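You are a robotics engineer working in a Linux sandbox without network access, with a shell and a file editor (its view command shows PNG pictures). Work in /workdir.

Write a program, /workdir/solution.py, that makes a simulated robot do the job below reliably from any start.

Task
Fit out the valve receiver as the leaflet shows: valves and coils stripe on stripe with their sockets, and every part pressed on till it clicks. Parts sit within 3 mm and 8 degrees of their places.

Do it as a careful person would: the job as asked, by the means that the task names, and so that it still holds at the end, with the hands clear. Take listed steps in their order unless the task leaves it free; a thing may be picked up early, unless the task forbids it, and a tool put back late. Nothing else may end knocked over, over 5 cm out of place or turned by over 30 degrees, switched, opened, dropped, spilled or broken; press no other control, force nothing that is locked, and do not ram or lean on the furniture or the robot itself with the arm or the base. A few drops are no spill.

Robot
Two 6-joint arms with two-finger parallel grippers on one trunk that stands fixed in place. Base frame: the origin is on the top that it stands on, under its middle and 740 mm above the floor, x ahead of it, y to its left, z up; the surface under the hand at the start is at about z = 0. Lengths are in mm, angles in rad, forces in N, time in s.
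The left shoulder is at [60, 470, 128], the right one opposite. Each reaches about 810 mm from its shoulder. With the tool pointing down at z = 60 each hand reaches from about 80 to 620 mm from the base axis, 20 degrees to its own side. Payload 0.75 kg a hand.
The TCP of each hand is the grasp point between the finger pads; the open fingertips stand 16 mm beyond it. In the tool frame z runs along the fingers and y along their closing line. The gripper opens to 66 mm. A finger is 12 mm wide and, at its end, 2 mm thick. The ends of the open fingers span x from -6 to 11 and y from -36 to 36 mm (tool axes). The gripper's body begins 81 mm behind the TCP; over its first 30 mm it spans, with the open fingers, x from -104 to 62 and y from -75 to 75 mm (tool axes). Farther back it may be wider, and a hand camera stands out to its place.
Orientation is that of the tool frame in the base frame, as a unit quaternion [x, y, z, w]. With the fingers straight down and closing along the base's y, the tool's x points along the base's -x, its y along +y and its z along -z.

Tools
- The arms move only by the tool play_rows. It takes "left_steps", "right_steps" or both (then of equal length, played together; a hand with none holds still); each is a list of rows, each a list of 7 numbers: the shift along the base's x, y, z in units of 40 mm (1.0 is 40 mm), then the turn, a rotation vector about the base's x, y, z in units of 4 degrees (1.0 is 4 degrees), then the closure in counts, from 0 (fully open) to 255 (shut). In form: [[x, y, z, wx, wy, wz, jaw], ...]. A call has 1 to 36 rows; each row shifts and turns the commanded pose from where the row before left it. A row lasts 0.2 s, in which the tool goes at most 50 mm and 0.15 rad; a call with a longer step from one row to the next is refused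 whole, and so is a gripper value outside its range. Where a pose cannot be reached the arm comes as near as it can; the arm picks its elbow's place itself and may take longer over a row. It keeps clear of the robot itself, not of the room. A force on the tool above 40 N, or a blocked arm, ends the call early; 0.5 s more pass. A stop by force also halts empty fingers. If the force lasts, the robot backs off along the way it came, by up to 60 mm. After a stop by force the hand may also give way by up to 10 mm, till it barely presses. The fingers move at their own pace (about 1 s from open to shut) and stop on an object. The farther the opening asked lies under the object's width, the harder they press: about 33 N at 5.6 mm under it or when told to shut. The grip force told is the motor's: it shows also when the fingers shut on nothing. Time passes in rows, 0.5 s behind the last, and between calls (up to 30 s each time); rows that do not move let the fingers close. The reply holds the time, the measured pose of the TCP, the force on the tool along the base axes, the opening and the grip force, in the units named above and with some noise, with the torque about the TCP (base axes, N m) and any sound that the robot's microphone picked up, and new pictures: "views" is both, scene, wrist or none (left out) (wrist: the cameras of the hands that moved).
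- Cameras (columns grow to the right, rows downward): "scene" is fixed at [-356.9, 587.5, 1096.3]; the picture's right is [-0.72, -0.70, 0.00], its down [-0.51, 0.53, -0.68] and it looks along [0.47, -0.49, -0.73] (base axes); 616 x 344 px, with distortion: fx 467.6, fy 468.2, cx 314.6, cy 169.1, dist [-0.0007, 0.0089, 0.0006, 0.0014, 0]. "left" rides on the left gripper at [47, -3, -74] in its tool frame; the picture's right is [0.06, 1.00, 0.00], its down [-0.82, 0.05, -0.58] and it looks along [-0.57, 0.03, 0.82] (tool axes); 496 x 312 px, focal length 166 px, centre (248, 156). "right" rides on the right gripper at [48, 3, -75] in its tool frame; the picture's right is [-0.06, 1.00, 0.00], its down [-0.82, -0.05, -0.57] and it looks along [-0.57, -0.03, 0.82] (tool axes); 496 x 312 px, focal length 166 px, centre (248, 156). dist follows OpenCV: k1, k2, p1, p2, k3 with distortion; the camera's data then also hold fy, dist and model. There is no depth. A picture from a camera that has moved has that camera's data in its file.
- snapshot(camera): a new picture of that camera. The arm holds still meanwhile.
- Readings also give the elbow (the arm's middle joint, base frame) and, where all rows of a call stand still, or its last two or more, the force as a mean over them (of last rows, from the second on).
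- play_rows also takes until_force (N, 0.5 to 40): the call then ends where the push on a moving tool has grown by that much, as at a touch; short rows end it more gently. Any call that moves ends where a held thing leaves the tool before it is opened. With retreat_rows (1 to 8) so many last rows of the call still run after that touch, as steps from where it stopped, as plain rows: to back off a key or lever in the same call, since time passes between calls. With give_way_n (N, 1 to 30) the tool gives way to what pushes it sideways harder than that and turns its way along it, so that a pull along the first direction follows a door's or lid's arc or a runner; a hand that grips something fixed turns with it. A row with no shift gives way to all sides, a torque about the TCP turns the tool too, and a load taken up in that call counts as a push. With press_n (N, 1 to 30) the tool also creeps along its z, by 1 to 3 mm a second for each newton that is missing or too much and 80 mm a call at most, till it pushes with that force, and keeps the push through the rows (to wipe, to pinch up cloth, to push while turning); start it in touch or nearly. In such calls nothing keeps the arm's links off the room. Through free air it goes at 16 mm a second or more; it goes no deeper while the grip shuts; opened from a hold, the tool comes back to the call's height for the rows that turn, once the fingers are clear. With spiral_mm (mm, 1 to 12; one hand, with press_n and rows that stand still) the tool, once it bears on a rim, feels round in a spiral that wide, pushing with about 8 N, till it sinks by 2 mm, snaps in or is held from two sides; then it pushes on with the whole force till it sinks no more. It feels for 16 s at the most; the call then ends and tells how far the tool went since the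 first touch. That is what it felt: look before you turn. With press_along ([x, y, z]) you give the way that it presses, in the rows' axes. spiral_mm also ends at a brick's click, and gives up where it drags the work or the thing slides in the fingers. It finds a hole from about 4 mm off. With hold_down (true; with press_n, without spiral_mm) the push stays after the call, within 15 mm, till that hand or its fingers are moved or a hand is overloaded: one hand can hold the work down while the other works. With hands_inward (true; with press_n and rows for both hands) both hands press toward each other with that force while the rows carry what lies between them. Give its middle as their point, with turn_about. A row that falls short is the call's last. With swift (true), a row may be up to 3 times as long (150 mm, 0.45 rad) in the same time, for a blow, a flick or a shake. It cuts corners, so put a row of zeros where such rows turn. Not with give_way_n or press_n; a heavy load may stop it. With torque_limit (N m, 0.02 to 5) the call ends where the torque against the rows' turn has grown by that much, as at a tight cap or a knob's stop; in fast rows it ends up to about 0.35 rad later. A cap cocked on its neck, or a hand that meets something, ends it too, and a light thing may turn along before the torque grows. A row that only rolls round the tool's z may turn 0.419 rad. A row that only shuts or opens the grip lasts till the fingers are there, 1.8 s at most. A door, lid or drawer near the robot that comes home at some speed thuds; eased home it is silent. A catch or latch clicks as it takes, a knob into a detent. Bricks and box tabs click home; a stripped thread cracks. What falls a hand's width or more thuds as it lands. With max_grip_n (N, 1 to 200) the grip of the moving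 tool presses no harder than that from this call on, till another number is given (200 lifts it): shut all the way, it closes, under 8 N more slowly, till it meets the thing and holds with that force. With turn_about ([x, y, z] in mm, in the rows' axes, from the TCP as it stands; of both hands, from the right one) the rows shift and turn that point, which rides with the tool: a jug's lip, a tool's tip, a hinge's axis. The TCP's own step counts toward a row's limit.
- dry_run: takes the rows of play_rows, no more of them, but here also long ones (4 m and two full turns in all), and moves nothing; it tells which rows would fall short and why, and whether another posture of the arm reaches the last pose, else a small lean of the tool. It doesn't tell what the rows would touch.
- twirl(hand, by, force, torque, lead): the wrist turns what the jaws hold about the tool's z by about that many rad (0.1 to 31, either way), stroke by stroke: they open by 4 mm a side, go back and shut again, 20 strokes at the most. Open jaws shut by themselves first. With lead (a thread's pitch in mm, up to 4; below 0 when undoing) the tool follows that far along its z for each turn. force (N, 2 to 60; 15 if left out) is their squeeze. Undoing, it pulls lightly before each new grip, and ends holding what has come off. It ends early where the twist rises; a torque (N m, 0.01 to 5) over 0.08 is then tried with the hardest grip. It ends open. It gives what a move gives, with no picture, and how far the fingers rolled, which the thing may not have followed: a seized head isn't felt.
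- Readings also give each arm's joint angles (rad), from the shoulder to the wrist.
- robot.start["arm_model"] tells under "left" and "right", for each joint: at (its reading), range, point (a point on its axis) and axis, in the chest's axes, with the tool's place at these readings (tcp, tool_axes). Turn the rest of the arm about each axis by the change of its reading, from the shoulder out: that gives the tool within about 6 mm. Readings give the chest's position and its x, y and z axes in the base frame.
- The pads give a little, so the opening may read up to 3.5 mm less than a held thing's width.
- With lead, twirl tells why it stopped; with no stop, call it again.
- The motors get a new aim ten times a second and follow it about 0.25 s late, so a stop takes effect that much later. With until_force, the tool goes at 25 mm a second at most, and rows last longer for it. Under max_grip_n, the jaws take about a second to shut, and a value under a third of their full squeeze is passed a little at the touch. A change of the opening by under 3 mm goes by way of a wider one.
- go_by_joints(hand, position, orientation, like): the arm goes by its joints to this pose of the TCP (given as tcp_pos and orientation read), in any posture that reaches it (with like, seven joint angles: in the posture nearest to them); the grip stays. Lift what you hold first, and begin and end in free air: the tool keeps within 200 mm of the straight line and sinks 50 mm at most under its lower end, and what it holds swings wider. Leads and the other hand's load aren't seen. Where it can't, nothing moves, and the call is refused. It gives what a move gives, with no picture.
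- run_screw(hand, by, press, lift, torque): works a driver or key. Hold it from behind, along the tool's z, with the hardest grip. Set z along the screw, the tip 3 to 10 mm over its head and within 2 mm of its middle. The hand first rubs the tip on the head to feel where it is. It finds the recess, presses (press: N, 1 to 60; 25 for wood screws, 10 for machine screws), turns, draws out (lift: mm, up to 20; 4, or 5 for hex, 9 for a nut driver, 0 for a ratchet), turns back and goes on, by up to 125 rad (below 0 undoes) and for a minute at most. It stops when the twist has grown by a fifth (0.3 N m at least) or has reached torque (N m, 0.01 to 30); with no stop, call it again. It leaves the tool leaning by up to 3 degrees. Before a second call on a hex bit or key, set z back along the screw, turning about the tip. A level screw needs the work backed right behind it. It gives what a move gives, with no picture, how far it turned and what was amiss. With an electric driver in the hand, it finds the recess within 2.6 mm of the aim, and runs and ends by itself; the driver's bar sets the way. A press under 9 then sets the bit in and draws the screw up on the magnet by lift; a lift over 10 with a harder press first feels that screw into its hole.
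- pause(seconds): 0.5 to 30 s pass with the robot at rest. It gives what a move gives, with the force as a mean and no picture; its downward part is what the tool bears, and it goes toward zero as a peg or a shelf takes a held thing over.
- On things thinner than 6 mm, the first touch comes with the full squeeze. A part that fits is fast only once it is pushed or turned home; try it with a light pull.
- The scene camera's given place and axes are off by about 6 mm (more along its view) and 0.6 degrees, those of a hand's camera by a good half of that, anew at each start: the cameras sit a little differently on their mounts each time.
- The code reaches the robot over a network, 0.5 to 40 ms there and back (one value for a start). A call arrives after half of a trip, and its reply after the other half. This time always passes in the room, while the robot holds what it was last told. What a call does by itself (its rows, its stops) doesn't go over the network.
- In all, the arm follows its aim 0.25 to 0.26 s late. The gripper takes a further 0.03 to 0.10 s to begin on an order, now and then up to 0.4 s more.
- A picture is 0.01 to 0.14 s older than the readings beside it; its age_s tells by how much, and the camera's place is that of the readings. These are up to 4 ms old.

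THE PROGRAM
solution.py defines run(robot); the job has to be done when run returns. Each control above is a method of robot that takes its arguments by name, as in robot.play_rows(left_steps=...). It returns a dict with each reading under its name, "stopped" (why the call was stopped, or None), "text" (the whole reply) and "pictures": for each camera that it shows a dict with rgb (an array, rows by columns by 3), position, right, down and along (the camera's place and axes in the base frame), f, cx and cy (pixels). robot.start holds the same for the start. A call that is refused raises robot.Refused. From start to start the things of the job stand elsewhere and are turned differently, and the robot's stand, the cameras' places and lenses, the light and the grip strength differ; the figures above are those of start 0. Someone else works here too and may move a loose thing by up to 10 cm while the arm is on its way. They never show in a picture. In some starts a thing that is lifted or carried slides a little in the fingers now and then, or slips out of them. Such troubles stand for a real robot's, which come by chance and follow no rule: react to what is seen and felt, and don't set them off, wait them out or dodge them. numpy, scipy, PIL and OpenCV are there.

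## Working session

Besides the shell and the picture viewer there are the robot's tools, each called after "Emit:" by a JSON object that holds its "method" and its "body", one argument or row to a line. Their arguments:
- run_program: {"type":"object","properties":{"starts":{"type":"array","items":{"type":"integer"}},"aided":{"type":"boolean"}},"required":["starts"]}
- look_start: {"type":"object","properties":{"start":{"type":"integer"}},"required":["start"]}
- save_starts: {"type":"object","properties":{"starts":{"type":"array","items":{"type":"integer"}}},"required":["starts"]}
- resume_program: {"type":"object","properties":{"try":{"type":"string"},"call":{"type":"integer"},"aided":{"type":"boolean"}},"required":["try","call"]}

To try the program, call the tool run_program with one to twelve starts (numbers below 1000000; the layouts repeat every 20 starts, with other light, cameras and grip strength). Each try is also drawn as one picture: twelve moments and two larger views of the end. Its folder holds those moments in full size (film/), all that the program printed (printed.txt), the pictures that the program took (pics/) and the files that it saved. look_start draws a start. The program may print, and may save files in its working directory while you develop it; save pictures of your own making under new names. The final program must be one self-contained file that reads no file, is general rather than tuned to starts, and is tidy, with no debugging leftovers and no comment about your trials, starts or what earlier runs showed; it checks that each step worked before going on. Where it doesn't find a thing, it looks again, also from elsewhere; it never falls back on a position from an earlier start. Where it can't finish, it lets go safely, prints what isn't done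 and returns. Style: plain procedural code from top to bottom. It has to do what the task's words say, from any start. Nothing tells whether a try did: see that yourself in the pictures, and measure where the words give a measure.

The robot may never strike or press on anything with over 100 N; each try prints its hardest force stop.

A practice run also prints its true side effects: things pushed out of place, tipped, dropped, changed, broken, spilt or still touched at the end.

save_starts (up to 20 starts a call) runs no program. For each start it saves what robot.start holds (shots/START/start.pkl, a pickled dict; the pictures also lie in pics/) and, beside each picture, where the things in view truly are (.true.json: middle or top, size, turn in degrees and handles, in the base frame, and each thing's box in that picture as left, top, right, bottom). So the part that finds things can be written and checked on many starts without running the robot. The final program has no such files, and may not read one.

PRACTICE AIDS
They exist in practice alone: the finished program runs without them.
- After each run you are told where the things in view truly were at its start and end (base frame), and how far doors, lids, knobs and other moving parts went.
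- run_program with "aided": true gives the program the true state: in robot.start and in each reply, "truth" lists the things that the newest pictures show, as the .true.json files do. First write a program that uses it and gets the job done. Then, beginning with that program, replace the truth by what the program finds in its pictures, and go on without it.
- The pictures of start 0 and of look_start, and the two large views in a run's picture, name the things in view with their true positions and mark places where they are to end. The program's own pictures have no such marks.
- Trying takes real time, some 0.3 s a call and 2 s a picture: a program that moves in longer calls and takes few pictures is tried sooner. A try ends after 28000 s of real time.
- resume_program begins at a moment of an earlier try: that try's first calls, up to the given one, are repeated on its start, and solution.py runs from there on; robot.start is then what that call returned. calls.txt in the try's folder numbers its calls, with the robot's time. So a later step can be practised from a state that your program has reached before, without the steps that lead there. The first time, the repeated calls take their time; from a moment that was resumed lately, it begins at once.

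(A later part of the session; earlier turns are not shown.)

```bash
cd /workdir; cat src/45_fitting.py src/50_travel.py src/55_survey.py
```

```text
# ---------------------------------------------------------------- fitting parts to pictures

def frame_of(view, in_hand):
    return view.camera @ inverse(view.mount) if in_hand else np.eye(4)


def fit_solids(solids, start, views, others, stiffness, reaches, in_hand=False):
    """Lays the solids' edges on those of the views. Returns their pose and the share of edges found in each view."""
    m = start
    for reach in reaches:
        motions, offsets, weights = [], [], []
        for view in views:
            frame = frame_of(view, in_hand)
            edges = model_edges(placed(frame @ m, solids), others, view.camera, view.mask, 2.0)
            found, weight = find_edges(view.image, project(view.camera, edges.points), edges.normals, edges.steps,
                                       reach)
            motions.append(edge_motion(inverse(frame) @ view.camera, apply(inverse(frame), edges.points),
                                       edges.normals, m[:3, 3]))
            offsets.append(found)
            weights.append(weight)
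        step, trust, _ = robust_step(np.vstack(motions), np.concatenate(offsets), np.concatenate(weights), reach,
                                     stiffness, difference(m, start))
        m = nudged(m, step)
    return m, np.array([t.sum() / (len(t) + 8) for t in np.split(trust, np.cumsum([len(w) for w in weights])[:-1])])


def fit_part(part, start, views, others, springs, reaches, in_hand=False):
    """Fits the part from the pose start on. springs: how stiffly it is held there, in turn and in place."""
    kind, middle = part.kind, shift(0, 0, part.kind.length / 2)
    stiffness = np.diag(np.array(springs, float))
    stiffness[:3, :3] += 1e6 * (kind.turn_step < 90) * np.outer(start[:3, 2], start[:3, 2])
    solids = placed(inverse(middle) @ pose(rz(part.stripe)), kind.solids)
    m, shares = fit_solids(solids, start @ middle, views, others, stiffness, reaches, in_hand)
    return m @ inverse(middle), shares


def stripe_seen(part):
    return part.evidence.max() > 0.25


def look_for_stripe(part, m, view, others):
    """Gathers what the view tells of the white stripe on the base of the part at m, and places the stripe by it."""
    angles = np.radians(np.arange(360))
    out = rz(angles) @ [0, -1, 0]
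    points = apply(m, out * part.kind.stripe + np.array([17.0, 20, 23, 26])[:, None, None] * UP)
    to_camera, pixels = view.camera[:3, 3] - points, project(view.camera, points)
    far = np.linalg.norm(to_camera, axis=2)
    facing = (unit(to_camera) * (out @ m[:3, :3].T)).sum(2)
    depth = cast(others, view.camera[:3, 3], -unit(to_camera).reshape(-1, 3))[0].reshape(far.shape)
    seen = (facing > 0.12) & (sample(view.mask, pixels) < 0.5) & (depth > far - 3) & (to_camera @ view.camera[:3, 2] < 0)
    white = sample(view.image, pixels).min(2)
    white = (white * seen).sum(0) / np.maximum(seen.sum(0), 1)
    seen = seen.sum(0) >= 2
    middle = np.mean([np.roll(white, k) for k in range(-6, 7)], 0)
    flanks = [np.where(np.roll(seen, k), np.roll(white, k), np.nan) for k in (-17, 17)]
    across = np.cross(m[:3, 2], out @ m[:3, :3].T)
    breadth = 3.4 * np.linalg.norm(project(view.camera, points[1] + across) - pixels[1], axis=1) * facing[1].clip(0.3) ** 0.5
    ridge = np.log((middle + 15) / (np.fmax(*flanks) + 15)) / np.clip(breadth / 3, 0.3, 1)
    usable = np.roll(seen, 7) & np.roll(seen, -7) & ~np.isnan(ridge)
    part.evidence = part.evidence + np.where(usable, np.minimum(breadth / 3, 1.5) ** 2 * (ridge.clip(0) - 0.2), 0)
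    if stripe_seen(part):
        weights = np.maximum(part.evidence - 0.4 * part.evidence.max(), 0)
        weights *= np.abs(wrap(angles - angles[part.evidence.argmax()])) < 0.3
        part.stripe = np.angle(weights @ np.exp(1j * angles))
    else:
        part.stripe = angles[(np.exp(4 * np.cos(angles[:, None] - angles)) @ part.evidence).argmax()]


def surroundings(part):
    return RECEIVER + TABLE + [s for other in world.parts if other is not part and not other.hand
                               for s in placed(other.pose, other.kind.solids)]


def see_part(part, view):
    """Refines the pose of a resting part by one more view. Tells whether the view shows it there."""
    others, springs = surroundings(part), (300, 300, 60, 0.05, 0.05, 0.5)
    m, shares = fit_part(part, part.pose, [view], others, springs, (7, 5, 3, 2, 1.5))
    part.share = shares[0]
    if shares[0] < 0.2:
        return False
    if np.linalg.norm(apply(m, UP * part.kind.length / 2) - apply(part.pose, UP * part.kind.length / 2)) > 4:
        part.views = []
    part.views = part.views[-2:] + [view]
    part.pose = fit_part(part, m, part.views, others, springs, (2, 1.5))[0]
    if part.kind.stripe:
        look_for_stripe(part, part.pose, view, others)
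    return True


def see_grip(hand, view):
    """Finds how the part lies in the fingers. Tells whether the view shows it."""
    part, others = hand.held, surroundings(hand.held)
    springs, fits = (2000, 30, 600, 0.02, 0.3, 0.02), []
    for pivot, slip in ((0, 0), (0, 7), (0, -7), (0.2, 0), (-0.2, 0), (0, 14)):
        start = shift(*PAD) @ pose(ry(pivot)) @ shift(*-PAD) @ hand.grip @ shift(0, 0, -slip)
        fits.append(fit_part(part, start, [view], others, springs, (8, 6, 4, 3, 2, 1.5), True))
        if fits[0][1][0] > 0.4:
            break
    m, shares = max(fits, key=lambda fit: fit[1][0] + 0.08 * (fit is fits[0]))
    part.share = shares[0]
    if shares[0] > 0.2:
        hand.grip = m
    if part.kind.stripe:
        part.evidence *= 0.3
        look_for_stripe(part, frame_of(view, True) @ hand.grip, view, others)
    return shares[0] > 0.2


# ---------------------------------------------------------------- moving clear of things

CELL, MAP_CORNER, MAP_SIZE = 2.0, np.array([-160.0, -720.0]), (480, 720)
MARGINS = (3, 6, 10, 16, 24, 34)
TIP_NEED = np.where(finger_points(0)[:, 2] > 4, 0.8, 3.0)


def cells_of(points):
    return np.clip(((points[..., :2] - MAP_CORNER) / CELL + 0.5).astype(np.int32), 0, np.array(MAP_SIZE) - 1)


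def with_solids(heights, solids):
    """The height map with these solids on it; all that lies under a solid counts as taken."""
    heights = heights.copy()
    for s in solids:
        points, patch = skin(s, 1000), np.zeros(MAP_SIZE, np.uint8)
        cv2.fillConvexPoly(patch, cv2.convexHull(np.ascontiguousarray(cells_of(points)[:, ::-1])), 1)
        np.maximum(heights, points[:, 2].max(), out=heights, where=patch > 0)
    return heights


def part_solids(without=()):
    """The hulls of the parts that no hand holds."""
    parts = [part for part in world.parts if not part.hand and not any(part is other for other in without)]
    return [s for part in parts for s in placed(part.pose, part.kind.hull)]


def terrain(without=(), more=()):
    """The height map with the parts on it, as it is and widened by each of the margins."""
    layers = [with_solids(world.heights, part_solids(without) + list(more))]
    for growth in np.diff(np.round(np.r_[0, MARGINS] / CELL - 0.1)).astype(int):
        layers.append(cv2.dilate(layers[-1], cv2.getStructuringElement(cv2.MORPH_ELLIPSE, (2 * growth + 1,) * 2)))
    return np.dstack(layers)


def height_at(ground, points):
    cells = cells_of(points)
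    return ground[cells[..., 0], cells[..., 1]]


def margins_kept(ground, points, need):
    """How many of the margins each set of points keeps, with need (mm) to spare above the ground; -1 if it touches."""
    return ((points[..., 2] - need)[..., None] >= height_at(ground, points)).all(-2).sum(-1) - 1


def forearm_points(hand, q):
    along = (rz(q[..., 0]) @ ry(q[..., 1] + q[..., 2]))[..., None, :, 2]
    return apply(tool_at(hand, q), [[0, 0, -HAND_LENGTH]]) - np.linspace(0, FOREARM, 7)[:, None] * along


def hand_room(ground, poses, width):
    """0 where the hand does not fit, 1 where it only just does, up to 5 where it has plenty of room."""
    return np.clip(np.minimum(margins_kept(ground, apply(poses, finger_points(width)), TIP_NEED) + 1,
                              margins_kept(ground, apply(poses, BODY_POINTS), 7) - 1), 0, 5)


def other_hand(hand):
    return world.hands["left" if hand.side == "right" else "right"]


def free_to_travel(hand, ground, q):
    """Whether hand, forearm and load are well clear of the ground and of the other arm at each of these readings."""
    points = [BODY_POINTS, finger_points(FULL_OPENING)]
    points += [apply(hand.grip, hand.held.kind.points)] if hand.held else []
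    points, forearm = apply(tool_at(hand, q), np.vstack(points)), forearm_points(hand, q)
    free = (margins_kept(ground, points, 22) >= 5) & (margins_kept(ground, forearm, 50) == 6)
    other = other_hand(hand)
    joints = read_joints(other)
    balls = np.vstack([forearm_points(other, joints), apply(tool_at(other, joints), [[0, 0, -40], [-30, 0, -115]])])
    own = np.concatenate([points[..., ::4, :], forearm], -2)
    return free & (np.linalg.norm(own[..., None, :] - balls, axis=-1).min((-1, -2)) > 115)


def ladder(hand, q):
    """Readings that lead up from q: straight up as far as the arm reaches, and then by its shoulder."""
    rungs = [q]
    for _ in range(12):
        above = joints_for(hand, raised(tool_at(hand, rungs[-1]), 22))
        straight = leeway(above) > 0 and np.abs(above - rungs[-1]).max() < 0.3
        rungs.append(above if straight else rungs[-1] - [0, 0.05, 0, 0, 0, 0])
    return np.array(rungs)


def route(hand, ground, goal):
    """A path of joint readings to goal that goes up, across and down, no higher than needed; or None."""
    up, down = ladder(hand, read_joints(hand)), ladder(hand, goal)
    starts, ends = (np.nonzero(free_to_travel(hand, ground, rungs))[0] for rungs in (up, down))
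    pairs = [(i, j) for i in starts[::2] for j in ends[::2]]
    for i, j in sorted(pairs, key=lambda pair: (sum(pair), max(pair))):
        across = joint_path(hand, up[i], down[j])
        if free_to_travel(hand, ground, np.linspace(up[i], down[j], 2 * len(across) + 1)).all():
            return list(up[1:i + 1]) + across + list(down[:j][::-1])
    return None


def short_cut(hand, ground, m):
    """A straight path to a pose near by, if the hand has about as much room on the way as at its ends; or None."""
    path = line_path(hand, tool(hand), m, 15.0) if np.linalg.norm(m[:3, 3] - tool(hand)[:3, 3]) < 140 else None
    if path is None or hand.held:
        return None
    room = hand_room(ground, tool_at(hand, np.array([read_joints(hand)] + path)), FULL_OPENING * (1 - hand.jaw / 255))
    return path if room.min() >= np.clip(min(room[0], room[-1]), 3, 4) else None


def travel(hand, ground, m):
    """Takes the tool to m. Tells whether it got there."""
    goal = joints_for(hand, m)
    path = short_cut(hand, ground, m) or route(hand, ground, goal) if leeway(goal) > -1e-6 else None
    return path is not None and drive(hand, path)


def rise(hand, ground):
    """Lifts the hand until it is well clear of everything."""
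    rungs = ladder(hand, read_joints(hand))
    free = free_to_travel(hand, ground, rungs)
    return drive(hand, list(rungs[1:max(free.argmax(), 2) + 1 if free.any() else 7]))


def slide(hand, m, step=25.0):
    """Takes the tool to m along a straight line. Tells whether it got there."""
    path = line_path(hand, tool(hand), m, step)
    return path is not None and drive(hand, path)


def park(hand, ground):
    side = np.sign(SHOULDERS[hand.side][1])
    rest = pose(leaning(-10 * side, 0), SHOULDERS[hand.side] + [230, -40 * side, 130])
    return np.linalg.norm(tool(hand)[:3, 3] - rest[:3, 3]) < 40 or travel(hand, ground, rest)


# ---------------------------------------------------------------- choosing where to look from

def view_worth(ground, cameras, mask, points):
    """How well each camera sees each point, from 0 to 1, and the directions that it sees them in."""
    local = apply(inverse(cameras), points)
    depth = np.maximum(local[..., 2], 1)
    column, row = np.moveaxis(local[..., :2] / depth[..., None] * FOCAL + CENTRE, -1, 0)
    free = 1 - mask[row.clip(0, HEIGHT - 1).astype(int), column.clip(0, WIDTH - 1).astype(int)]
    back = cameras[:, None, :3, 3] - points
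    for height in (20, 45, 80):
        on_the_way = points + back * (height / np.maximum(back[..., 2:], 1))
        free = free * (on_the_way[..., 2] > height_at(ground[..., 0], on_the_way))
    sharp = np.minimum(230 / np.sqrt(depth * np.linalg.norm(back, axis=2)), 1.15) ** 2
    return np.float32(free * sharp * np.clip((unit(back)[..., 2] - 0.35) / 0.35, 0, 1)), np.float32(unit(back))


def choose_views(ground, points, count, taken):
    """Hands and tool poses that together show the points best, beyond what the views already taken show."""
    options = []
    middle, spread = points.mean(0), np.ptp(points, axis=0) / 2 + 90
    for hand in world.hands.values():
        random = np.random.default_rng(len(taken))
        places = np.c_[middle[:2] + spread[:2] * random.uniform(-1, 1, (3000, 2)), random.uniform(150, 250, 3000)]
        poses = pose(leaning(random.uniform(-180, 180, 3000), random.uniform(-28, 22, 3000)), places)
        q = joints_for(hand, poses)
        usable = np.nonzero((leeway(q) > 0.08) & (np.abs(q[:, 3]) < 1) & (np.abs(q[:, 5]) < 2.4))[0][:900]
        usable = usable[free_to_travel(hand, ground, q[usable])][:450]
        mask = finger_mask(mount(hand), FULL_OPENING, 10)
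        mask[:12] = mask[:, :12] = mask[:, -12:] = 1
        options += [(hand, m, worth, directions) for m, worth, directions
                    in zip(poses[usable], *view_worth(ground, poses[usable] @ mount(hand), mask, points))]
    if not options:
        return []
    worth, directions = np.array([o[2] for o in options]), np.array([o[3] for o in options])
    fresh, covered, chosen = np.ones_like(worth), np.zeros(len(points)), []
    known = [[result[0] for result in view_worth(ground, view.camera[None], view.mask, points)] for view in taken]
    while len(chosen) < count:
        if known:
            seen, seen_from = known.pop()
        else:
            chosen.append(((1 - np.exp(-worth * fresh)) @ np.exp(-covered)).argmax())
            seen, seen_from = worth[chosen[-1]] * fresh[chosen[-1]], directions[chosen[-1]]
        covered += seen
        fresh *= 1 - np.minimum(seen, 0.9) * np.exp(((directions * seen_from).sum(2) - 1) / 0.07)
    return [options[i][:2] for i in chosen]


def look_over(ground, points, count, taken):
    """Takes this many more pictures of the points."""
    stations, views = choose_views(ground, points, count, taken), []
    for hand in world.hands.values():
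        left = [m for owner, m in stations if owner is hand]
        if left:
            park(other_hand(hand), ground)
        while left:
            joints = joints_for(hand, np.array(left))
            m = left.pop(np.abs((joints - read_joints(hand)) * [3, 3, 2, 1, 1, 1]).max(1).argmin())
            hand.jaw = 0.0
            if travel(hand, ground, m):
                views.append(look(hand))
        park(hand, ground)
    return views


def table_points(ground, low, high, step):
    """Points where the middle of a part may be, between these corners."""
    places = np.stack(np.meshgrid(*[np.arange(a, b, step) for a, b in zip(low, high)]), -1).reshape(-1, 2)
    heights = height_at(ground[..., 0], places)
    return np.c_[places, heights + 15][heights < SOCKET_TOP + 1]
```

```bash
cd /workdir; cat src/60_planning.py src/70_handling.py
```

```text
# ---------------------------------------------------------------- planning grasps and regrasps

HEADINGS = np.arange(0, 360, 15)
SPINS = pose(rz(np.radians(HEADINGS)))
SLANTS = (-100, -80, -62, -45, -25, 0, 12, 22, 32, 42, 52, 62, 72, 82, 94, 108, 122, 138)
SKEWS = (0, -14, 14, -27, 27)
NEVER = 1000.0
ROOM_COST = np.array([NEVER, 20, 7, 3, 1, 0])
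WIDE, NARROW = 18.0, 7.0
PAD = np.array([4.0, 0, 16])


def grasp_set(kind):
    """The tool's poses in the part's frame, by heading and by slant and height, and what each of the latter costs."""
    poses, choices = [], []
    skin_points = np.vstack([skin(s, 3) for s in kind.hull])
    for height, width in kind.holds:
        for slant in SLANTS:
            sine, cosine = np.abs([np.sin(np.radians(slant)), np.cos(np.radians(slant))])
            beyond = np.clip((kind.bite - 6 * cosine) / sine, -1, 3 + 6 * sine ** 2) if sine > 0.5 else 3
            m = pose(leaning(90, slant), UP * height) @ shift(*UP * beyond - PAD)
            x, y, z = apply(inverse(m), skin_points).T
            low, high, gap = (np.interp(-z, -FINGER[:, 0], FINGER[:, i]) for i in (1, 2, 3))
            pinched = (z < 16) & (x > low) & (x < high) & (np.abs(y) > width / 2 + gap + 1.1)
            if not pinched.any() and distance(HAND_BODY, np.c_[x, y, z]).min() > 9:
                poses.append(pose(rz(-np.pi / 2)) @ m)
                choices.append((slant, height, width))
    slant, height, width = np.array(choices).T
    cost = 2.5 * (slant < 0) + 1.0 * (np.abs(slant) > 100) + np.zeros((len(HEADINGS), 1))
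    cost[HEADINGS % kind.turn_step != 0] = NEVER
    return Record(poses=SPINS[:, None] @ np.array(poses), slant=slant, height=height, width=width, cost=cost)


def access_cost(hands, ground, kind, poses, width, lift=30):
    """What it costs each of the hands to come down on these tool poses from lift above, round a part this wide."""
    costs = np.full((len(hands),) + poses.shape[:-2], NEVER)
    level = (np.abs(poses[..., 2, 1]) < (0.55 if kind.turn_step < 90 else 0.3)) & (poses[..., 2, 2] < -0.1)
    some, width = poses[level], np.broadcast_to(width, level.shape)[level]
    found = np.zeros((len(hands), len(some))) + 16 * some[:, 2, 1] ** 2
    for cost, hand in zip(found, hands):
        q, above = joints_for(hand, some), joints_for(hand, raised(some, lift))
        spare = np.minimum(leeway(q), leeway(above))
        smooth = np.abs(above - q).max(-1) < 0.3 + lift / 150
        clear = margins_kept(ground, forearm_points(hand, q), 50) == len(MARGINS)
        cost += np.where((spare > 0.02) & smooth & clear, 14 * np.maximum(0.25 - spare, 0), NEVER)
        cost += 0.6 * np.abs(q[:, 3]) + 0.2 * np.abs(q[:, 5]) + 1.5 * np.maximum(1.2 - q[:, 2], 0)
    usable = (found < NEVER).any(0)
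    some, width = some[usable], width[usable]
    room = ROOM_COST[hand_room(ground, some, width + WIDE)]
    tight = room > 3
    room[tight] = np.minimum(room[tight], 3 + ROOM_COST[hand_room(ground, raised(some[tight], 0.45 * kind.bite),
                                                                  width[tight] + NARROW)])
    found[:, usable] += room
    costs[:, level] = np.minimum(found, NEVER)
    return costs


def passing_width(kind, m, width):
    """The width that the fingers must clear on their way down to a grip this wide on a part at m."""
    return np.where(np.abs(m[..., 2, 2]) < 0.5, width, kind.widest)


def seat_poses(part, seat):
    """The poses of the part's frame in which it sits rightly in this seat."""
    return seat @ pose(rz(-part.stripe)) @ SPINS[::part.kind.symmetry // 15]


def fitting_cost(hands, ground, kind, poses, seat):
    """What it costs to fit a part that is held with the tool at these poses: low, slanted, in sight of the stripe."""
    slant = np.degrees(np.arctan2(-poses[..., 2, 0], -poses[..., 2, 2]))
    height = apply(poses, PAD)[..., 2] - seat[2, 3]
    cost = 0.08 * np.abs(slant - kind.best_slant) + 0.12 * np.abs(height - kind.best_height) + NEVER * (slant < -8)
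    if kind.stripe:
        aside = np.degrees(np.arccos(np.clip(poses[..., :3, 1] @ -seat[:3, 0], -1, 1)))
        cost = cost + (aside / 32) ** 2 + NEVER * (aside > 56)
    return np.minimum(cost + access_cost(hands, ground, kind, poses, kind.widest - 6, kind.entry + 32), NEVER)


def free_spots(ground, radius, count):
    """Flat places of this radius beside the chassis, well spread and as roomy as can be."""
    heights = np.ascontiguousarray(ground[..., 0])
    disc = cv2.getStructuringElement(cv2.MORPH_ELLIPSE, (2 * int(radius / CELL) + 1,) * 2)
    flat = (cv2.dilate(heights, disc) - cv2.erode(heights, disc) < 1) & (heights < BOARD_TOP + 1)
    room = cv2.distanceTransform(np.uint8(heights < BOARD_TOP + 4), cv2.DIST_L2, 3) * CELL
    places = np.stack(np.meshgrid(np.arange(130, 520, 10.0), np.arange(-380, 260, 10.0)), -1).reshape(-1, 2)
    merit = np.where(height_at(flat, places), np.minimum(height_at(room, places), 75), 0) - 0.05 * abs(places[:, 0] - 260)
    spots = []
    while len(spots) < count and merit.max() > radius:
        best = places[merit.argmax()]
        spots.append(np.r_[best, height_at(heights, best)])
        merit[np.linalg.norm(places - best, axis=1) < 75] = 0
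    return spots


def resting_poses(ground, kind):
    """Poses in which a part of this kind can be put down, and for each a cost by its spin about its own axis."""
    poses, costs = [], []
    if kind.stands:
        poses += [shift(*spot) for spot in free_spots(ground, 24, 12)]
        costs += [np.full(len(HEADINGS), 9.0)] * len(poses)
    for spot in free_spots(ground, kind.length / 2 + 14, 4) if kind.length > kind.widest else ():
        for heading in np.radians(HEADINGS[::3]):
            poses.append(pose(rz(heading) @ rx(np.pi / 2), spot + UP * kind.lying) @ shift(0, 0, -kind.length / 2))
            costs.append(np.where(HEADINGS % (180 if kind.turn_step == 90 else 15), NEVER, 12.0))
    return np.array(poses).reshape(-1, 4, 4), np.array(costs).reshape(-1, len(HEADINGS))


def make_plan(part, seat, ground):
    """What it costs to get the part into the seat from each grasp: at once, and by putting it down on the way."""
    kind, hands, spins = part.kind, list(world.hands.values()), np.arange(len(HEADINGS))
    grasps = grasp_set(kind)
    fitting = fitting_cost(hands, ground, kind, seat_poses(part, seat)[0] @ grasps.poses, seat)
    fitting = np.min([np.roll(fitting, -k, 1) for k in spins[::kind.symmetry // 15]], 0)
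    rests, rest_costs = resting_poses(ground, kind)
    access = [access_cost(hands, ground, kind, m @ grasps.poses, passing_width(kind, m, grasps.width)) for m in rests]
    access = np.float32(access).reshape((-1,) + fitting.shape)[:, :, (spins[:, None] + spins) % len(spins)]
    by_resting = NEVER
    for _ in range(3):
        held = np.float32(np.minimum(fitting, by_resting) + grasps.cost)
        resting = np.minimum((access + held[:, None]).min((1, 3, 4)), 80)
        if kind.stripe:
            resting = 0.5 * resting + 0.25 * (np.roll(resting, 1, 1) + np.roll(resting, -1, 1))
        resting = resting + rest_costs
        by_resting = (access + np.float32(resting)[:, None, :, None, None]).min((0, 2), initial=NEVER)
    return Record(grasps=grasps, fitting=fitting, by_resting=by_resting, rests=rests, resting=resting, seat=seat)


def choose_grasp(part, plan, ground, may_fit):
    """The best way to begin: its cost, its hand, the tool's pose in the part's frame, and the part's width there.
    The fingers may come askew to a lying part, which turns as they shut."""
    hands, grasps, kind = list(world.hands.values()), plan.grasps, part.kind
    onward = grasps.cost + np.minimum(plan.by_resting, plan.fitting + NEVER * (not may_fit))
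    for side, grasp in part.failures:
        onward[list(world.hands).index(side)] += 6 * np.exp(-np.abs(grasps.poses - grasp)[..., :3, :3].sum((-1, -2)))
    best, middles = None, pose(position=np.outer(grasps.height, UP))
    for skew in SKEWS if abs(part.pose[2, 2]) < 0.5 else SKEWS[:1]:
        poses = middles @ pose(turn(part.pose[2, :3] * np.radians(skew))) @ inverse(middles) @ grasps.poses
        width = passing_width(kind, part.pose, grasps.width) / np.cos(np.radians(skew)) + 0.15 * abs(skew)
        costs = access_cost(hands, ground, kind, part.pose @ poses, width) + onward + 0.25 * abs(skew)
        hand, heading, choice = np.unravel_index(costs.argmin(), costs.shape)
        if best is None or costs.min() < best.cost:
            best = Record(cost=costs.min(), hand=hands[hand], approach=poses[heading, choice], passing=width[choice],
                          grasp=grasps.poses[heading, choice], width=grasps.width[choice])
    return best


def choose_target(hand, plan, ground, may_fit):
    """The best way on with the part in the hand: its cost, the pose to bring it to, and whether that is its seat."""
    part, grasp = hand.held, inverse(hand.grip)
    seats, rests = seat_poses(part, plan.seat), (plan.rests[:, None] @ SPINS).reshape(-1, 4, 4)
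    fitting = fitting_cost([hand], ground, part.kind, seats @ grasp, plan.seat)[0] + NEVER * (not may_fit)
    resting = access_cost([hand], ground, part.kind, rests @ grasp, part.kind.widest)[0] + plan.resting.ravel()
    targets = np.concatenate([seats, rests])
    costs = np.r_[fitting, resting] + np.linalg.norm(targets[:, :3, 3] - tool(hand)[:3, 3], axis=1) / 400
    return Record(cost=costs.min(), pose=targets[costs.argmin()], fits=costs.argmin() < len(seats))


# ---------------------------------------------------------------- picking up, putting down and pressing home

def note(*words):
    pass


def come_down(hand, goal, tolerance, sway=5.0, tries=4):
    """Brings the tool over goal within the tolerance, a little above it. Tells whether that worked."""
    for attempt in range(tries):
        swoop(hand, raised(goal, 4 if attempt else 9), sway=sway)
        miss = difference(goal, tool(hand))
        note("swoop", miss[3:], np.degrees(miss[:3]))
        if world.reading["stopped"]:
            return False
        if np.hypot(*miss[3:5]) < tolerance and -miss[5] < 14 and np.linalg.norm(miss[:3]) < 0.03:
            return True
    return np.hypot(*miss[3:5]) < 2 * tolerance


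def sink(hand, goal, slack=1.0):
    """Goes on down to the height of goal, or until something bears the hand. Returns how far above goal it is."""
    above = tool(hand)[2, 3] - goal[2, 3]
    for _ in range(3):
        if above < slack:
            break
        nudge(hand, [np.r_[0, 0, 0, -UP * above / 3]] * 3 + [np.zeros(6)])
        before, above = above, tool(hand)[2, 3] - goal[2, 3]
        note("sink", difference(goal, tool(hand))[3:])
        if before > 4 and before - above < 0.2 * before:
            break
    return above


def roomiest(ground, kind, m, width):
    """The opening, and the tool's pose at or just above m, that leave the fingers the most room."""
    options = [(min(width + more, FULL_OPENING), raised(m, lift * kind.bite), penalty + 3 * lift)
               for more, penalty in ((32, 0), (WIDE, 0.4), (12, 1.2), (NARROW, 2.5)) for lift in (0, 0.15, 0.3, 0.45)]
    return min(options, key=lambda option: ROOM_COST[hand_room(ground, option[1], option[0])] + option[2])[:2]


def look_before(hand, ground, m):
    """Takes the open hand to where its camera overlooks the grasp m. Tells whether it got there."""
    poses = [raised(m @ shift(10, 0, -back), lift) for lift in (0, 25, 50) for back in (60, 85)]
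    poses = np.concatenate([poses, tool_at(hand, ladder(hand, joints_for(hand, m))[3:])])
    good = (leeway(joints_for(hand, poses)) > 0.01) & (hand_room(ground, poses, FULL_OPENING) >= 4)
    hand.jaw = 0.0
    return good.any() and travel(hand, ground, poses[good.argmax()])


def holding(hand):
    return opening(hand) > min(width for _, width in hand.held.kind.holds) * 0.4


def let_go(hand, width):
    """Opens the fingers and lifts the hand clear."""
    part = hand.held
    set_opening(hand, width)
    hand.held, part.hand, part.views = None, None, []
    rise(hand, terrain())


def pick_up(part, choice):
    """Grips the part and lifts it. Tells whether it hangs in the fingers."""
    hand, ground = choice.hand, terrain([part])
    width, goal = roomiest(ground, part.kind, part.pose @ choice.approach, choice.passing)
    hand.jaw = jaw_count(width)
    if not travel(hand, terrain(), raised(goal, 28)):
        return False
    if not see_part(part, look(hand)):
        part.lost = True
        return False
    width, goal = roomiest(ground, part.kind, part.pose @ choice.approach, choice.passing)
    play_room = (width - choice.passing) / 2
    note("pick", "open", width, "share", part.share, "pose", part.pose[:3, 3], part.pose[:3, 2])
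    sway = np.clip(play_room - 5, 0, 5) if abs(part.pose[2, 2]) > 0.5 else 5
    if not come_down(hand, goal, 1.8, sway) or sink(hand, goal) > 1 + 0.4 * part.kind.bite:
        rise(hand, terrain())
        return False
    gripped = inverse(tool(hand)) @ part.pose
    set_opening(hand, 0)
    hand.held, part.hand = part, hand
    hand.grip = inverse(choice.grasp) @ choice.approach @ gripped
    hand.grip = shift(0, -apply(hand.grip, apply(choice.grasp, PAD) * UP)[1], 0) @ hand.grip
    note("shut", opening(hand), "expected", choice.width)
    if not choice.width - 6 < opening(hand) < choice.width + 4:
        let_go(hand, width)
        return False
    rise(hand, ground)
    if not holding(hand):
        lose(hand)
        return False
    see_grip(hand, look(hand))
    note("grip", part.share, opening(hand), hand.grip[:3, 3], hand.grip[:3, 2], "stripe", part.evidence.max())
    return True


def lose(hand):
    """Takes note that the part has slipped out of the fingers."""
    part = hand.held
    part.pose, part.lost = tool(hand) @ hand.grip, True
    part.pose[2, 3] = 0
    let_go(hand, FULL_OPENING)


def carry(hand, ground, m):
    """Brings the held part to the pose m and looks at it. Returns the view, or None if that failed."""
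    arrived = travel(hand, ground, m @ inverse(hand.grip))
    if not holding(hand):
        lose(hand)
    if not arrived or not hand.held:
        return None
    view = look(hand)
    see_grip(hand, view)
    note("carried", view.quality, hand.held.share, hand.grip[:3, 3], hand.grip[:3, 2], "stripe", hand.held.evidence.max())
    return view


def put_down(hand, ground, m):
    """Sets the held part down in the pose m. Tells whether that worked."""
    part = hand.held
    if carry(hand, ground, raised(m, 28)) is None:
        return False
    goal = m @ inverse(hand.grip)
    if leeway(joints_for(hand, goal)) < 0 or not come_down(hand, goal, 5, tries=3):
        return False
    sink(hand, raised(goal, -1.5), 2.0)
    part.pose = tool(hand) @ hand.grip
    note("down", difference(part.pose, m)[3:], np.degrees(difference(part.pose, m)[:3]))
    part.pose = pose(m[:3, :3], np.r_[part.pose[:2, 3], m[2, 3]])
    let_go(hand, roomiest(ground, part.kind, goal, part.kind.widest)[0])
    return True


def seat_aim(hand, view, seat):
    """The tool's pose that seats the held part, corrected by where this view puts the tool."""
    poses = seat_poses(hand.held, seat)
    nearest = poses[((tool(hand) @ hand.grip)[:3, :3] * poses[:, :3, :3]).sum((1, 2)).argmax()]
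    return tool_at(hand, view.joints) @ inverse(frame_of(view, True)) @ nearest @ inverse(hand.grip)


def offset(hand, aim):
    """How the held part lies against where the tool's pose aim would put it."""
    return difference(tool(hand) @ hand.grip, aim @ hand.grip)


def clicked():
    return any(word in sound for sound in world.sounds for word in ("snap", "click"))


def wiggle(hand, aim, strokes):
    """Presses the part down while rocking it, until it clicks or sinks no more. Returns how far the push has gone."""
    out, pushed, stalled = outward(hand), 0.0, 0
    for stroke in range(strokes):
        before = offset(hand, aim)
        rock = np.r_[0, 0, 0.07, 2.5 * out]
        down = np.r_[0, 0, 0, -1.2 * UP - 0.45 * out]
        nudge(hand, [down + rock, down, down - 2 * rock, down, down + rock],
              turn_about=list(tool(hand)[:3, :3] @ hand.grip[:3, 3]))
        after = offset(hand, aim)
        pushed += 6 - (before[5] - after[5])
        note("wiggle", after[3:], np.degrees(after[:3]), world.reading[hand.side + "_ft_force"], pushed, world.sounds)
        if clicked() or world.reading["stopped"] or pushed > 17:
            break
    return pushed


def press_home(hand, ground, seat):
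    """Fits the held part into its seat. Tells whether it clicked home."""
    part, kind = hand.held, hand.held.kind
    near = seat_poses(part, seat)
    near = near[fitting_cost([hand], ground, kind, near @ inverse(hand.grip), seat)[0].argmin()]
    view = carry(hand, ground, raised(near, kind.entry + 22))
    if view is None or kind.stripe and not stripe_seen(part):
        return False
    for attempt in range(3):
        swoop(hand, raised(seat_aim(hand, view, seat), kind.entry + 10))
        view = look(hand)
        see_grip(hand, view)
        aim = seat_aim(hand, view, seat)
        note("hover", view.quality, part.share, hand.grip[:3, 3], hand.grip[:3, 2], part.evidence.max())
        if not holding(hand):
            lose(hand)
            return False
        come_down(hand, raised(aim, kind.entry + 2), 1.0, tries=5)
        world.sounds = []
        while offset(hand, aim)[5] > 30:
            before = offset(hand, aim)[5]
            slide(hand, raised(aim, max(before - 30, 18)), 8.0)
            note("slide", offset(hand, aim)[3:], world.reading[hand.side + "_ft_force"])
            if offset(hand, aim)[5] > before - 6:
                break
        sink(hand, raised(aim, min(kind.entry - 6, 8)), 4.0)
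        pushed = wiggle(hand, aim, 6)
        nudge(hand, [np.r_[0, 0, 0, (UP + 0.37 * outward(hand)) * max(pushed, 0) / 2]] * 2)
        view = look(hand)
        see_grip(hand, view)
        found = frame_of(view, True) @ hand.grip
        note("pressed", world.sounds, part.share, found[:3, 3] - seat[:3, 3], found[:3, 2])
        if clicked() or found[2, 3] - seat[2, 3] < 2.5:
            part.pose, part.seated = found, True
            let_go(hand, roomiest(ground, kind, aim, kind.widest - 2)[0])
            return True
        slide(hand, raised(aim, kind.entry + 16), 8.0)
    return False
```

```bash
cd /workdir; cat src/90_run.py dev/aided.py dev/dbg.py dev/vw.py dev/build.py
```

```text
# ---------------------------------------------------------------- the job

STUCK = 70.0


def seat_of(step):
    _, place, height = STEPS[step]
    return pose(rz(-np.pi / 2), (*place, height))


def steps_for(part):
    return [step for step, (name, _, _) in enumerate(STEPS) if name == part.kind.name]


def loose_parts():
    return [part for part in world.parts if not part.seated and not part.lost]


def carry_on(hand, plan, ground, may_fit):
    """Brings the held part to its seat or, failing that, to a resting place."""
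    for attempt in range(4):
        part = hand.held
        if part is None:
            return
        may_fit = may_fit and (stripe_seen(part) or not part.kind.stripe)
        target = choose_target(hand, plan, ground, may_fit)
        note("target", target.cost, target.fits, target.pose[:3, 3], target.pose[:3, 2])
        if target.cost >= NEVER:
            break
        if target.fits:
            may_fit = press_home(hand, terrain(), plan.seat)
        elif not put_down(hand, terrain(), target.pose):
            plan.resting[np.linalg.norm(plan.rests[:, :3, 3] - target.pose[:3, 3], axis=1) < 1] += 20
    if hand.held:
        raise RuntimeError("no place for the " + hand.held.kind.name)


def move_part(part, plan, ground, may_fit):
    """Picks the part up once, and fits it or puts it down where it is better placed."""
    choice = choose_grasp(part, plan, terrain([part]), may_fit)
    hand, before, stripe = choice.hand, part.pose, part.stripe
    note("choice", part.kind.name, choice.cost, hand.side, part.pose @ choice.approach, apply(choice.grasp, PAD)[2])
    park(other_hand(hand), terrain())
    if look_before(hand, terrain(), part.pose @ choice.approach):
        part.lost = not see_part(part, look(hand))
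        change = difference(part.pose, before)
        note("seen", part.share, change[3:], np.degrees(change[:3]), "stripe", part.evidence.max(), np.degrees(part.stripe))
        if part.lost or np.linalg.norm(change[3:]) > 8 or may_fit and abs(wrap(part.stripe - stripe)) > 0.25:
            return
        if pick_up(part, choice):
            part.failures = []
            carry_on(hand, plan, ground, may_fit)
            return
    part.failures.append((hand.side, choice.grasp))


def clear_ahead(step):
    """Moves those parts out that will be hard to get at once the parts before them are fitted."""
    for _ in range(5):
        find_lost()
        urgent = []
        for part in loose_parts():
            last = steps_for(part)[-1]
            fitted = [s for k in range(step, last) for s in placed(seat_of(k), KINDS[STEPS[k][0]].hull)]
            later = terrain([other for other in loose_parts() if steps_for(other)[-1] <= last], fitted)
            grasps = grasp_set(part.kind)
            if not fitted or access_cost(list(world.hands.values()), later, part.kind, part.pose @ grasps.poses,
                                         passing_width(part.kind, part.pose, grasps.width)).min() < 4:
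                continue
            ground = terrain([part], fitted)
            plan = make_plan(part, seat_of(last), ground)
            cost = choose_grasp(part, plan, terrain([part]), False).cost
            if cost < min(choose_grasp(part, plan, later, True).cost - 3, STUCK):
                urgent.append((cost, part, plan, ground))
        if not urgent:
            return
        note("early")
        move_part(*min(urgent, key=lambda option: option[0])[1:], False)


def make_room(part, plan, cost):
    """Moves a neighbour away if that makes the part much easier to take. Tells whether there was one."""
    place = part.pose[:3, 3]
    near = [other for other in loose_parts() if other is not part and np.linalg.norm(other.pose[:3, 3] - place) < 190]
    near.sort(key=lambda other: np.linalg.norm(other.pose[:3, 3] - place))
    for group in [[other] for other in near] + [near]:
        if choose_grasp(part, plan, terrain([part] + group), True).cost < min(cost - 14, STUCK):
            for other in group:
                ground = terrain([other], [cone(place[0], place[1], 0, 100, 90, 90)])
                other_plan = make_plan(other, seat_of(steps_for(other)[-1]), ground)
                if choose_grasp(other, other_plan, terrain([other]), False).cost < STUCK:
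                    note("make room")
                    move_part(other, other_plan, ground, False)
                    return True
    return False


def fit_step(step):
    """Fits one part of the leaflet. Tells whether that worked."""
    for _ in range(14):
        find_lost()
        options = []
        for part in loose_parts():
            if step in steps_for(part):
                ground = terrain([part])
                plan = make_plan(part, seat_of(step), ground)
                options.append((choose_grasp(part, plan, ground, True).cost, part, plan, ground))
        if not options:
            return False
        cost, part, plan, ground = min(options, key=lambda option: option[0])
        if cost > 30 and make_room(part, plan, cost):
            continue
        if cost >= NEVER:
            return False
        move_part(part, plan, ground, True)
        if part.seated:
            return True
    return False


def run(given_robot):
    global robot
    robot = given_robot
    take_reply(robot.start)
    get_to_know_the_place()
    for step in range(len(STEPS)):
        clear_ahead(step)
        note("STEP", step, STEPS[step][0])
        if not fit_step(step):
            print("Not done:", STEPS[step][0])
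    for hand in world.hands.values():
        park(hand, terrain())
exec(open('/workdir/dev/dbg.py').read())
ROOM=[cone(278,398,0,60,100,100),cone(278,398,0,110,75,75),cone(315,-515,0,40,95,95),cone(315,-515,0,100,65,65),cone(0,0,0,900,55,55),box(440,720,250,520,0,32),cone(60,470,0,130,100,100),cone(60,-470,0,130,100,100)]
def leaf(T):
    c=[t['centre'] for t in T if 'leaflet' in t['name']];x,y=c[0][:2] if c else (659,-64)
    return [box(x-96.5,x+96,y-210,y+210,0,4)]+[box(x-86+k*.51,x+96,y-210,y+210,0,k+8) for k in range(0,262,8)]
def tpart(t,views):
    k=KINDS[t['name']];best=None
    for dy in ((0,90,180,270) if t['tilt']>45 else (0,)):
        a=rz(np.radians(t['yaw']+dy))@rx(np.radians(t['tilt']));p=new_part(k,pose(a,np.array(t['centre'])-a[:,2]*k.length/2))
        V=sorted(views,key=lambda v:-view_worth(GROUND[0],v.camera[None],v.mask,np.array([t['centre']],float)+[0,0,10])[0][0,0])[:4]
        p.pose,sh=fit_part(p,p.pose,V,RECEIVER+TABLE,(300,300,60,.5,.5,.5),(4,3,2,1.5));p.views=V[:3];sc=sh.mean()+.04*(dy==0)
        if best is None or sc>best[0]: best=(sc,p,dy,sh)
    _,p,dy,sh=best
    if k.stripe:
        for v in views: look_for_stripe(p,p.pose,v,RECEIVER+TABLE)
    note('found',t['name'],t['centre'],t['yaw'],t['tilt'],'dy',dy,sh,apply(p.pose,UP*k.length/2)-t['centre'],'stripe',p.evidence.max(),np.degrees(p.stripe))
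    return p
GROUND=[None]
def gather(views):
    T=[]
    for v in views:
        for t in v.truth: T=[u for u in T if u['name']!=t['name'] or np.linalg.norm(np.subtract(u['centre'],t['centre']))>15]+[t]
    return T
def get_to_know_the_place():
    for side in SHOULDERS:
        h=world.hands[side]=new_hand(side);rgb=robot.start['pictures'][side]['rgb'];calibrate_mount(h,rgb);locate_camera(h,rgb,[])
    world.heights=with_solids(np.zeros(MAP_SIZE,np.float32),RECEIVER+ROOM+leaf([]))
    g=GROUND[0]=terrain();g[...,1:]=np.maximum(g[...,1:],112)
    views=look_over(g,table_points(g,(80,-470),(640,320),32.),14,[])
    note('survey',[v.quality for v in views])
    for v in views:
        v.camera=tool_at(v.hand,v.joints)@mount(v.hand)
    T=gather(views);world.heights=with_solids(np.zeros(MAP_SIZE,np.float32),RECEIVER+ROOM+leaf(T))
    world.parts=[tpart(t,views) for t in T if t['name'] in KINDS]
def find_lost():
    for p in [p for p in world.parts if p.lost]:
        note('LOST',p.kind.name,p.pose[:3,3]);g=terrain([p]);c=p.pose[:2,3];g[...,1:]=np.maximum(g[...,1:],112)
        views=look_over(g,table_points(g,c-130,c+130,20.),4,[])
        T=[t for t in gather(views) if t['name']==p.kind.name and all(np.linalg.norm(apply(o.pose,UP*o.kind.length/2)-t['centre'])>12 for o in world.parts if o is not p and o.kind is p.kind)]
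        world.parts=[o for o in world.parts if o is not p]+[tpart(t,views) for t in T[:1]]
import pickle,time,os,sys,traceback
np.set_printoptions(precision=1,suppress=True,linewidth=200)
cv2.setNumThreads(1)
OUT=open('notes.txt','w');TRUTH=[]
def desc(M): return '(%d,%d,%d h%d l%d r%d)'%(*M[:3,3],np.degrees(np.arctan2(-M[0,1],M[1,1])),np.degrees(np.arctan2(-M[2,0],-M[2,2])),np.degrees(np.arcsin(M[2,1])))
def fmt(w):
    if isinstance(w,np.ndarray): return desc(w) if w.shape==(4,4) else '['+' '.join(('%.2f' if abs(np.linalg.norm(w)-1)<1e-6 else '%.1f')%x for x in w)+']'
    if isinstance(w,(float,np.floating)): return '%.2f'%w
    if isinstance(w,list): return '['+' '.join(fmt(x) for x in w if x!='')+']'
    return str(w)
def note(*w): print('%d %.0f'%(robot.n,world.reading['time']),*map(fmt,w),file=OUT,flush=True)
class Log:
    def __init__(s,r): s.r=r;s.start=r.start;s.Refused=r.Refused;s.n=0
    def __getattr__(s,n):
        def f(**k):
            r=getattr(s.r,n)(**k);s.n+=1
            if r.get('stopped') or r.get('heard'): note('!!',n,r.get('stopped'),r.get('heard'))
            return r
        return f
_look=look;NV=[0]
def look(hand):
    v=_look(hand);v.truth=world.reading.get('truth') or [];v.n=robot.n;k=hand.held
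    d=dict(n=robot.n,rgb=cv2.imencode('.png',v.rgb)[1],camera=v.camera,q=v.quality,side=hand.side,mount=v.mount,width=v.width,joints=v.joints,errors=hand.errors,truth=v.truth,tool=tool(hand),by=sys._getframe(1).f_code.co_name,
           held=k and (k.kind.name,hand.grip,k.stripe),parts=[(p.kind.name,p.pose,p.stripe,p.seated,bool(p.hand)) for p in world.parts])
    with open('views%d.pkl'%(NV[0]//100),'ab') as f: pickle.dump(d,f)
    NV[0]+=1
    if k:
        c=apply(tool(hand)@hand.grip,UP*k.kind.length/2);T=[t for t in v.truth if t['name']==k.kind.name]
        if T: t=min(T,key=lambda t:np.linalg.norm(c-t['centre']));note('   true held',np.array(t['centre'])-c,t['yaw'],t['tilt'])
    return v
_run=run
def run(r):
    t0=time.time()
    try: _run(Log(r))
    except Exception: traceback.print_exc(file=OUT);print(traceback.format_exc()[-400:])
    note('END');print('real %.0f cpu %.0f calls %d views %d seated %d'%(time.time()-t0,time.process_time(),robot.n,NV[0],sum(p.seated for p in world.parts)))
import sys,pickle,numpy as np,cv2
sys.path.insert(0,'/workdir/dev')
def seq(p):
    f=open(p,'rb');L=[]
    while True:
        try: L.append(pickle.load(f))
        except (EOFError,pickle.UnpicklingError): return L
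def views(run): return seq(f'/workdir/runs/{run}/views.pkl')
def montage(ims,cols,path,s=1,labels=None):
    out=[]
    for j,im in enumerate(ims):
        im=cv2.resize(np.ascontiguousarray(im[:,:,::-1]),None,fx=s,fy=s,interpolation=cv2.INTER_CUBIC)
        if labels: cv2.putText(im,str(labels[j]),(3,14),0,0.45,(0,255,255),1)
        out.append(im)
    H=max(o.shape[0] for o in out);W=max(o.shape[1] for o in out)
    out=[cv2.copyMakeBorder(o,0,H-o.shape[0],0,W-o.shape[1],0) for o in out]
    while len(out)%cols: out.append(np.zeros_like(out[0]))
    cv2.imwrite(path,np.vstack([np.hstack(out[i:i+cols]) for i in range(0,len(out),cols)]))
def virtual(v,c,half=60,n=300,up=(0,0,1)):
    """undistorted crop looking at c, half mm wide"""
    cam=v['camera'];o=cam[:3,3];z=np.array(c,float)-o;d=np.linalg.norm(z);z/=d
    u=np.array(up,float)
    if abs(u@z)>.97: u=-cam[:3,1]
    x=np.cross(z,u);x/=np.linalg.norm(x);y=np.cross(z,x)
    g=(np.arange(n)-n/2+.5)*2*half/n
    P=np.array(c)+g[None,:,None]*x+g[:,None,None]*y
    p=(P-o)@cam[:3,:3];uv=(p[...,:2]/np.maximum(p[...,2:],1e-3)*166+[247.5,155.5]).astype(np.float32)
    return cv2.remap(v['rgb'],uv,None,cv2.INTER_CUBIC),P
def mkview(v):
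    from sol import Record,log_colour,finger_mask
    return Record(rgb=v['rgb'],image=v['rgb'].astype(np.float32),camera=v['camera'],mount=v['mount'],mask=finger_mask(v['mount'],v['width']),width=v['width'])
def draw(view,sets,centre,half=50,S=4,gamma=.75):
    """crop about the projected centre with model edges"""
    from sol import model_edges,project
    c=np.rint(project(view.camera,np.array(centre,float)));x0,y0=c-half
    A=np.array([[S,0,-x0*S],[0,S,-y0*S]],float);im=cv2.warpAffine(view.rgb,A,(2*half*S,2*half*S),flags=cv2.INTER_CUBIC)
    im=(255*(im/255.)**gamma).astype(np.uint8)
    for own,others,col in sets:
        e=model_edges(own,others,view.camera,view.mask,2.5)
        for p in project(view.camera,e.points): cv2.circle(im,tuple(int(round(t)) for t in A[:,:2]@p+A[:,2]),1,col,-1)
    return im
def plot(series,title='',w=620,h=200):
    im=np.full((h,w,3),255,np.uint8)
    for k,(y,col) in enumerate(series):
        y=np.asarray(y,float);lo,hi=y.min(),y.max()+1e-9;p=np.c_[np.linspace(8,w-8,len(y)),h-8-(y-lo)/(hi-lo)*(h-30)].astype(np.int32)
        cv2.polylines(im,[p],False,col,1,cv2.LINE_AA);[cv2.circle(im,tuple(map(int,x)),2,col,-1) for x in p];cv2.putText(im,'%.2f..%.2f'%(lo,hi),(90+170*k,14),0,.45,col)
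    cv2.putText(im,title,(3,14),0,.45,(0,0,0));return im
import glob,sys
s=''.join(open(f).read() for f in sorted(glob.glob('/workdir/src/*.py')))
open('/workdir/dev/sol.py','w').write(s)
if len(sys.argv)>1: s='import os\nos.environ["OPENBLAS_NUM_THREADS"]="1"\n'+s+'\n\n'+open(sys.argv[1]).read()
open('/workdir/solution.py','w').write(s.rstrip()+'\n')
```

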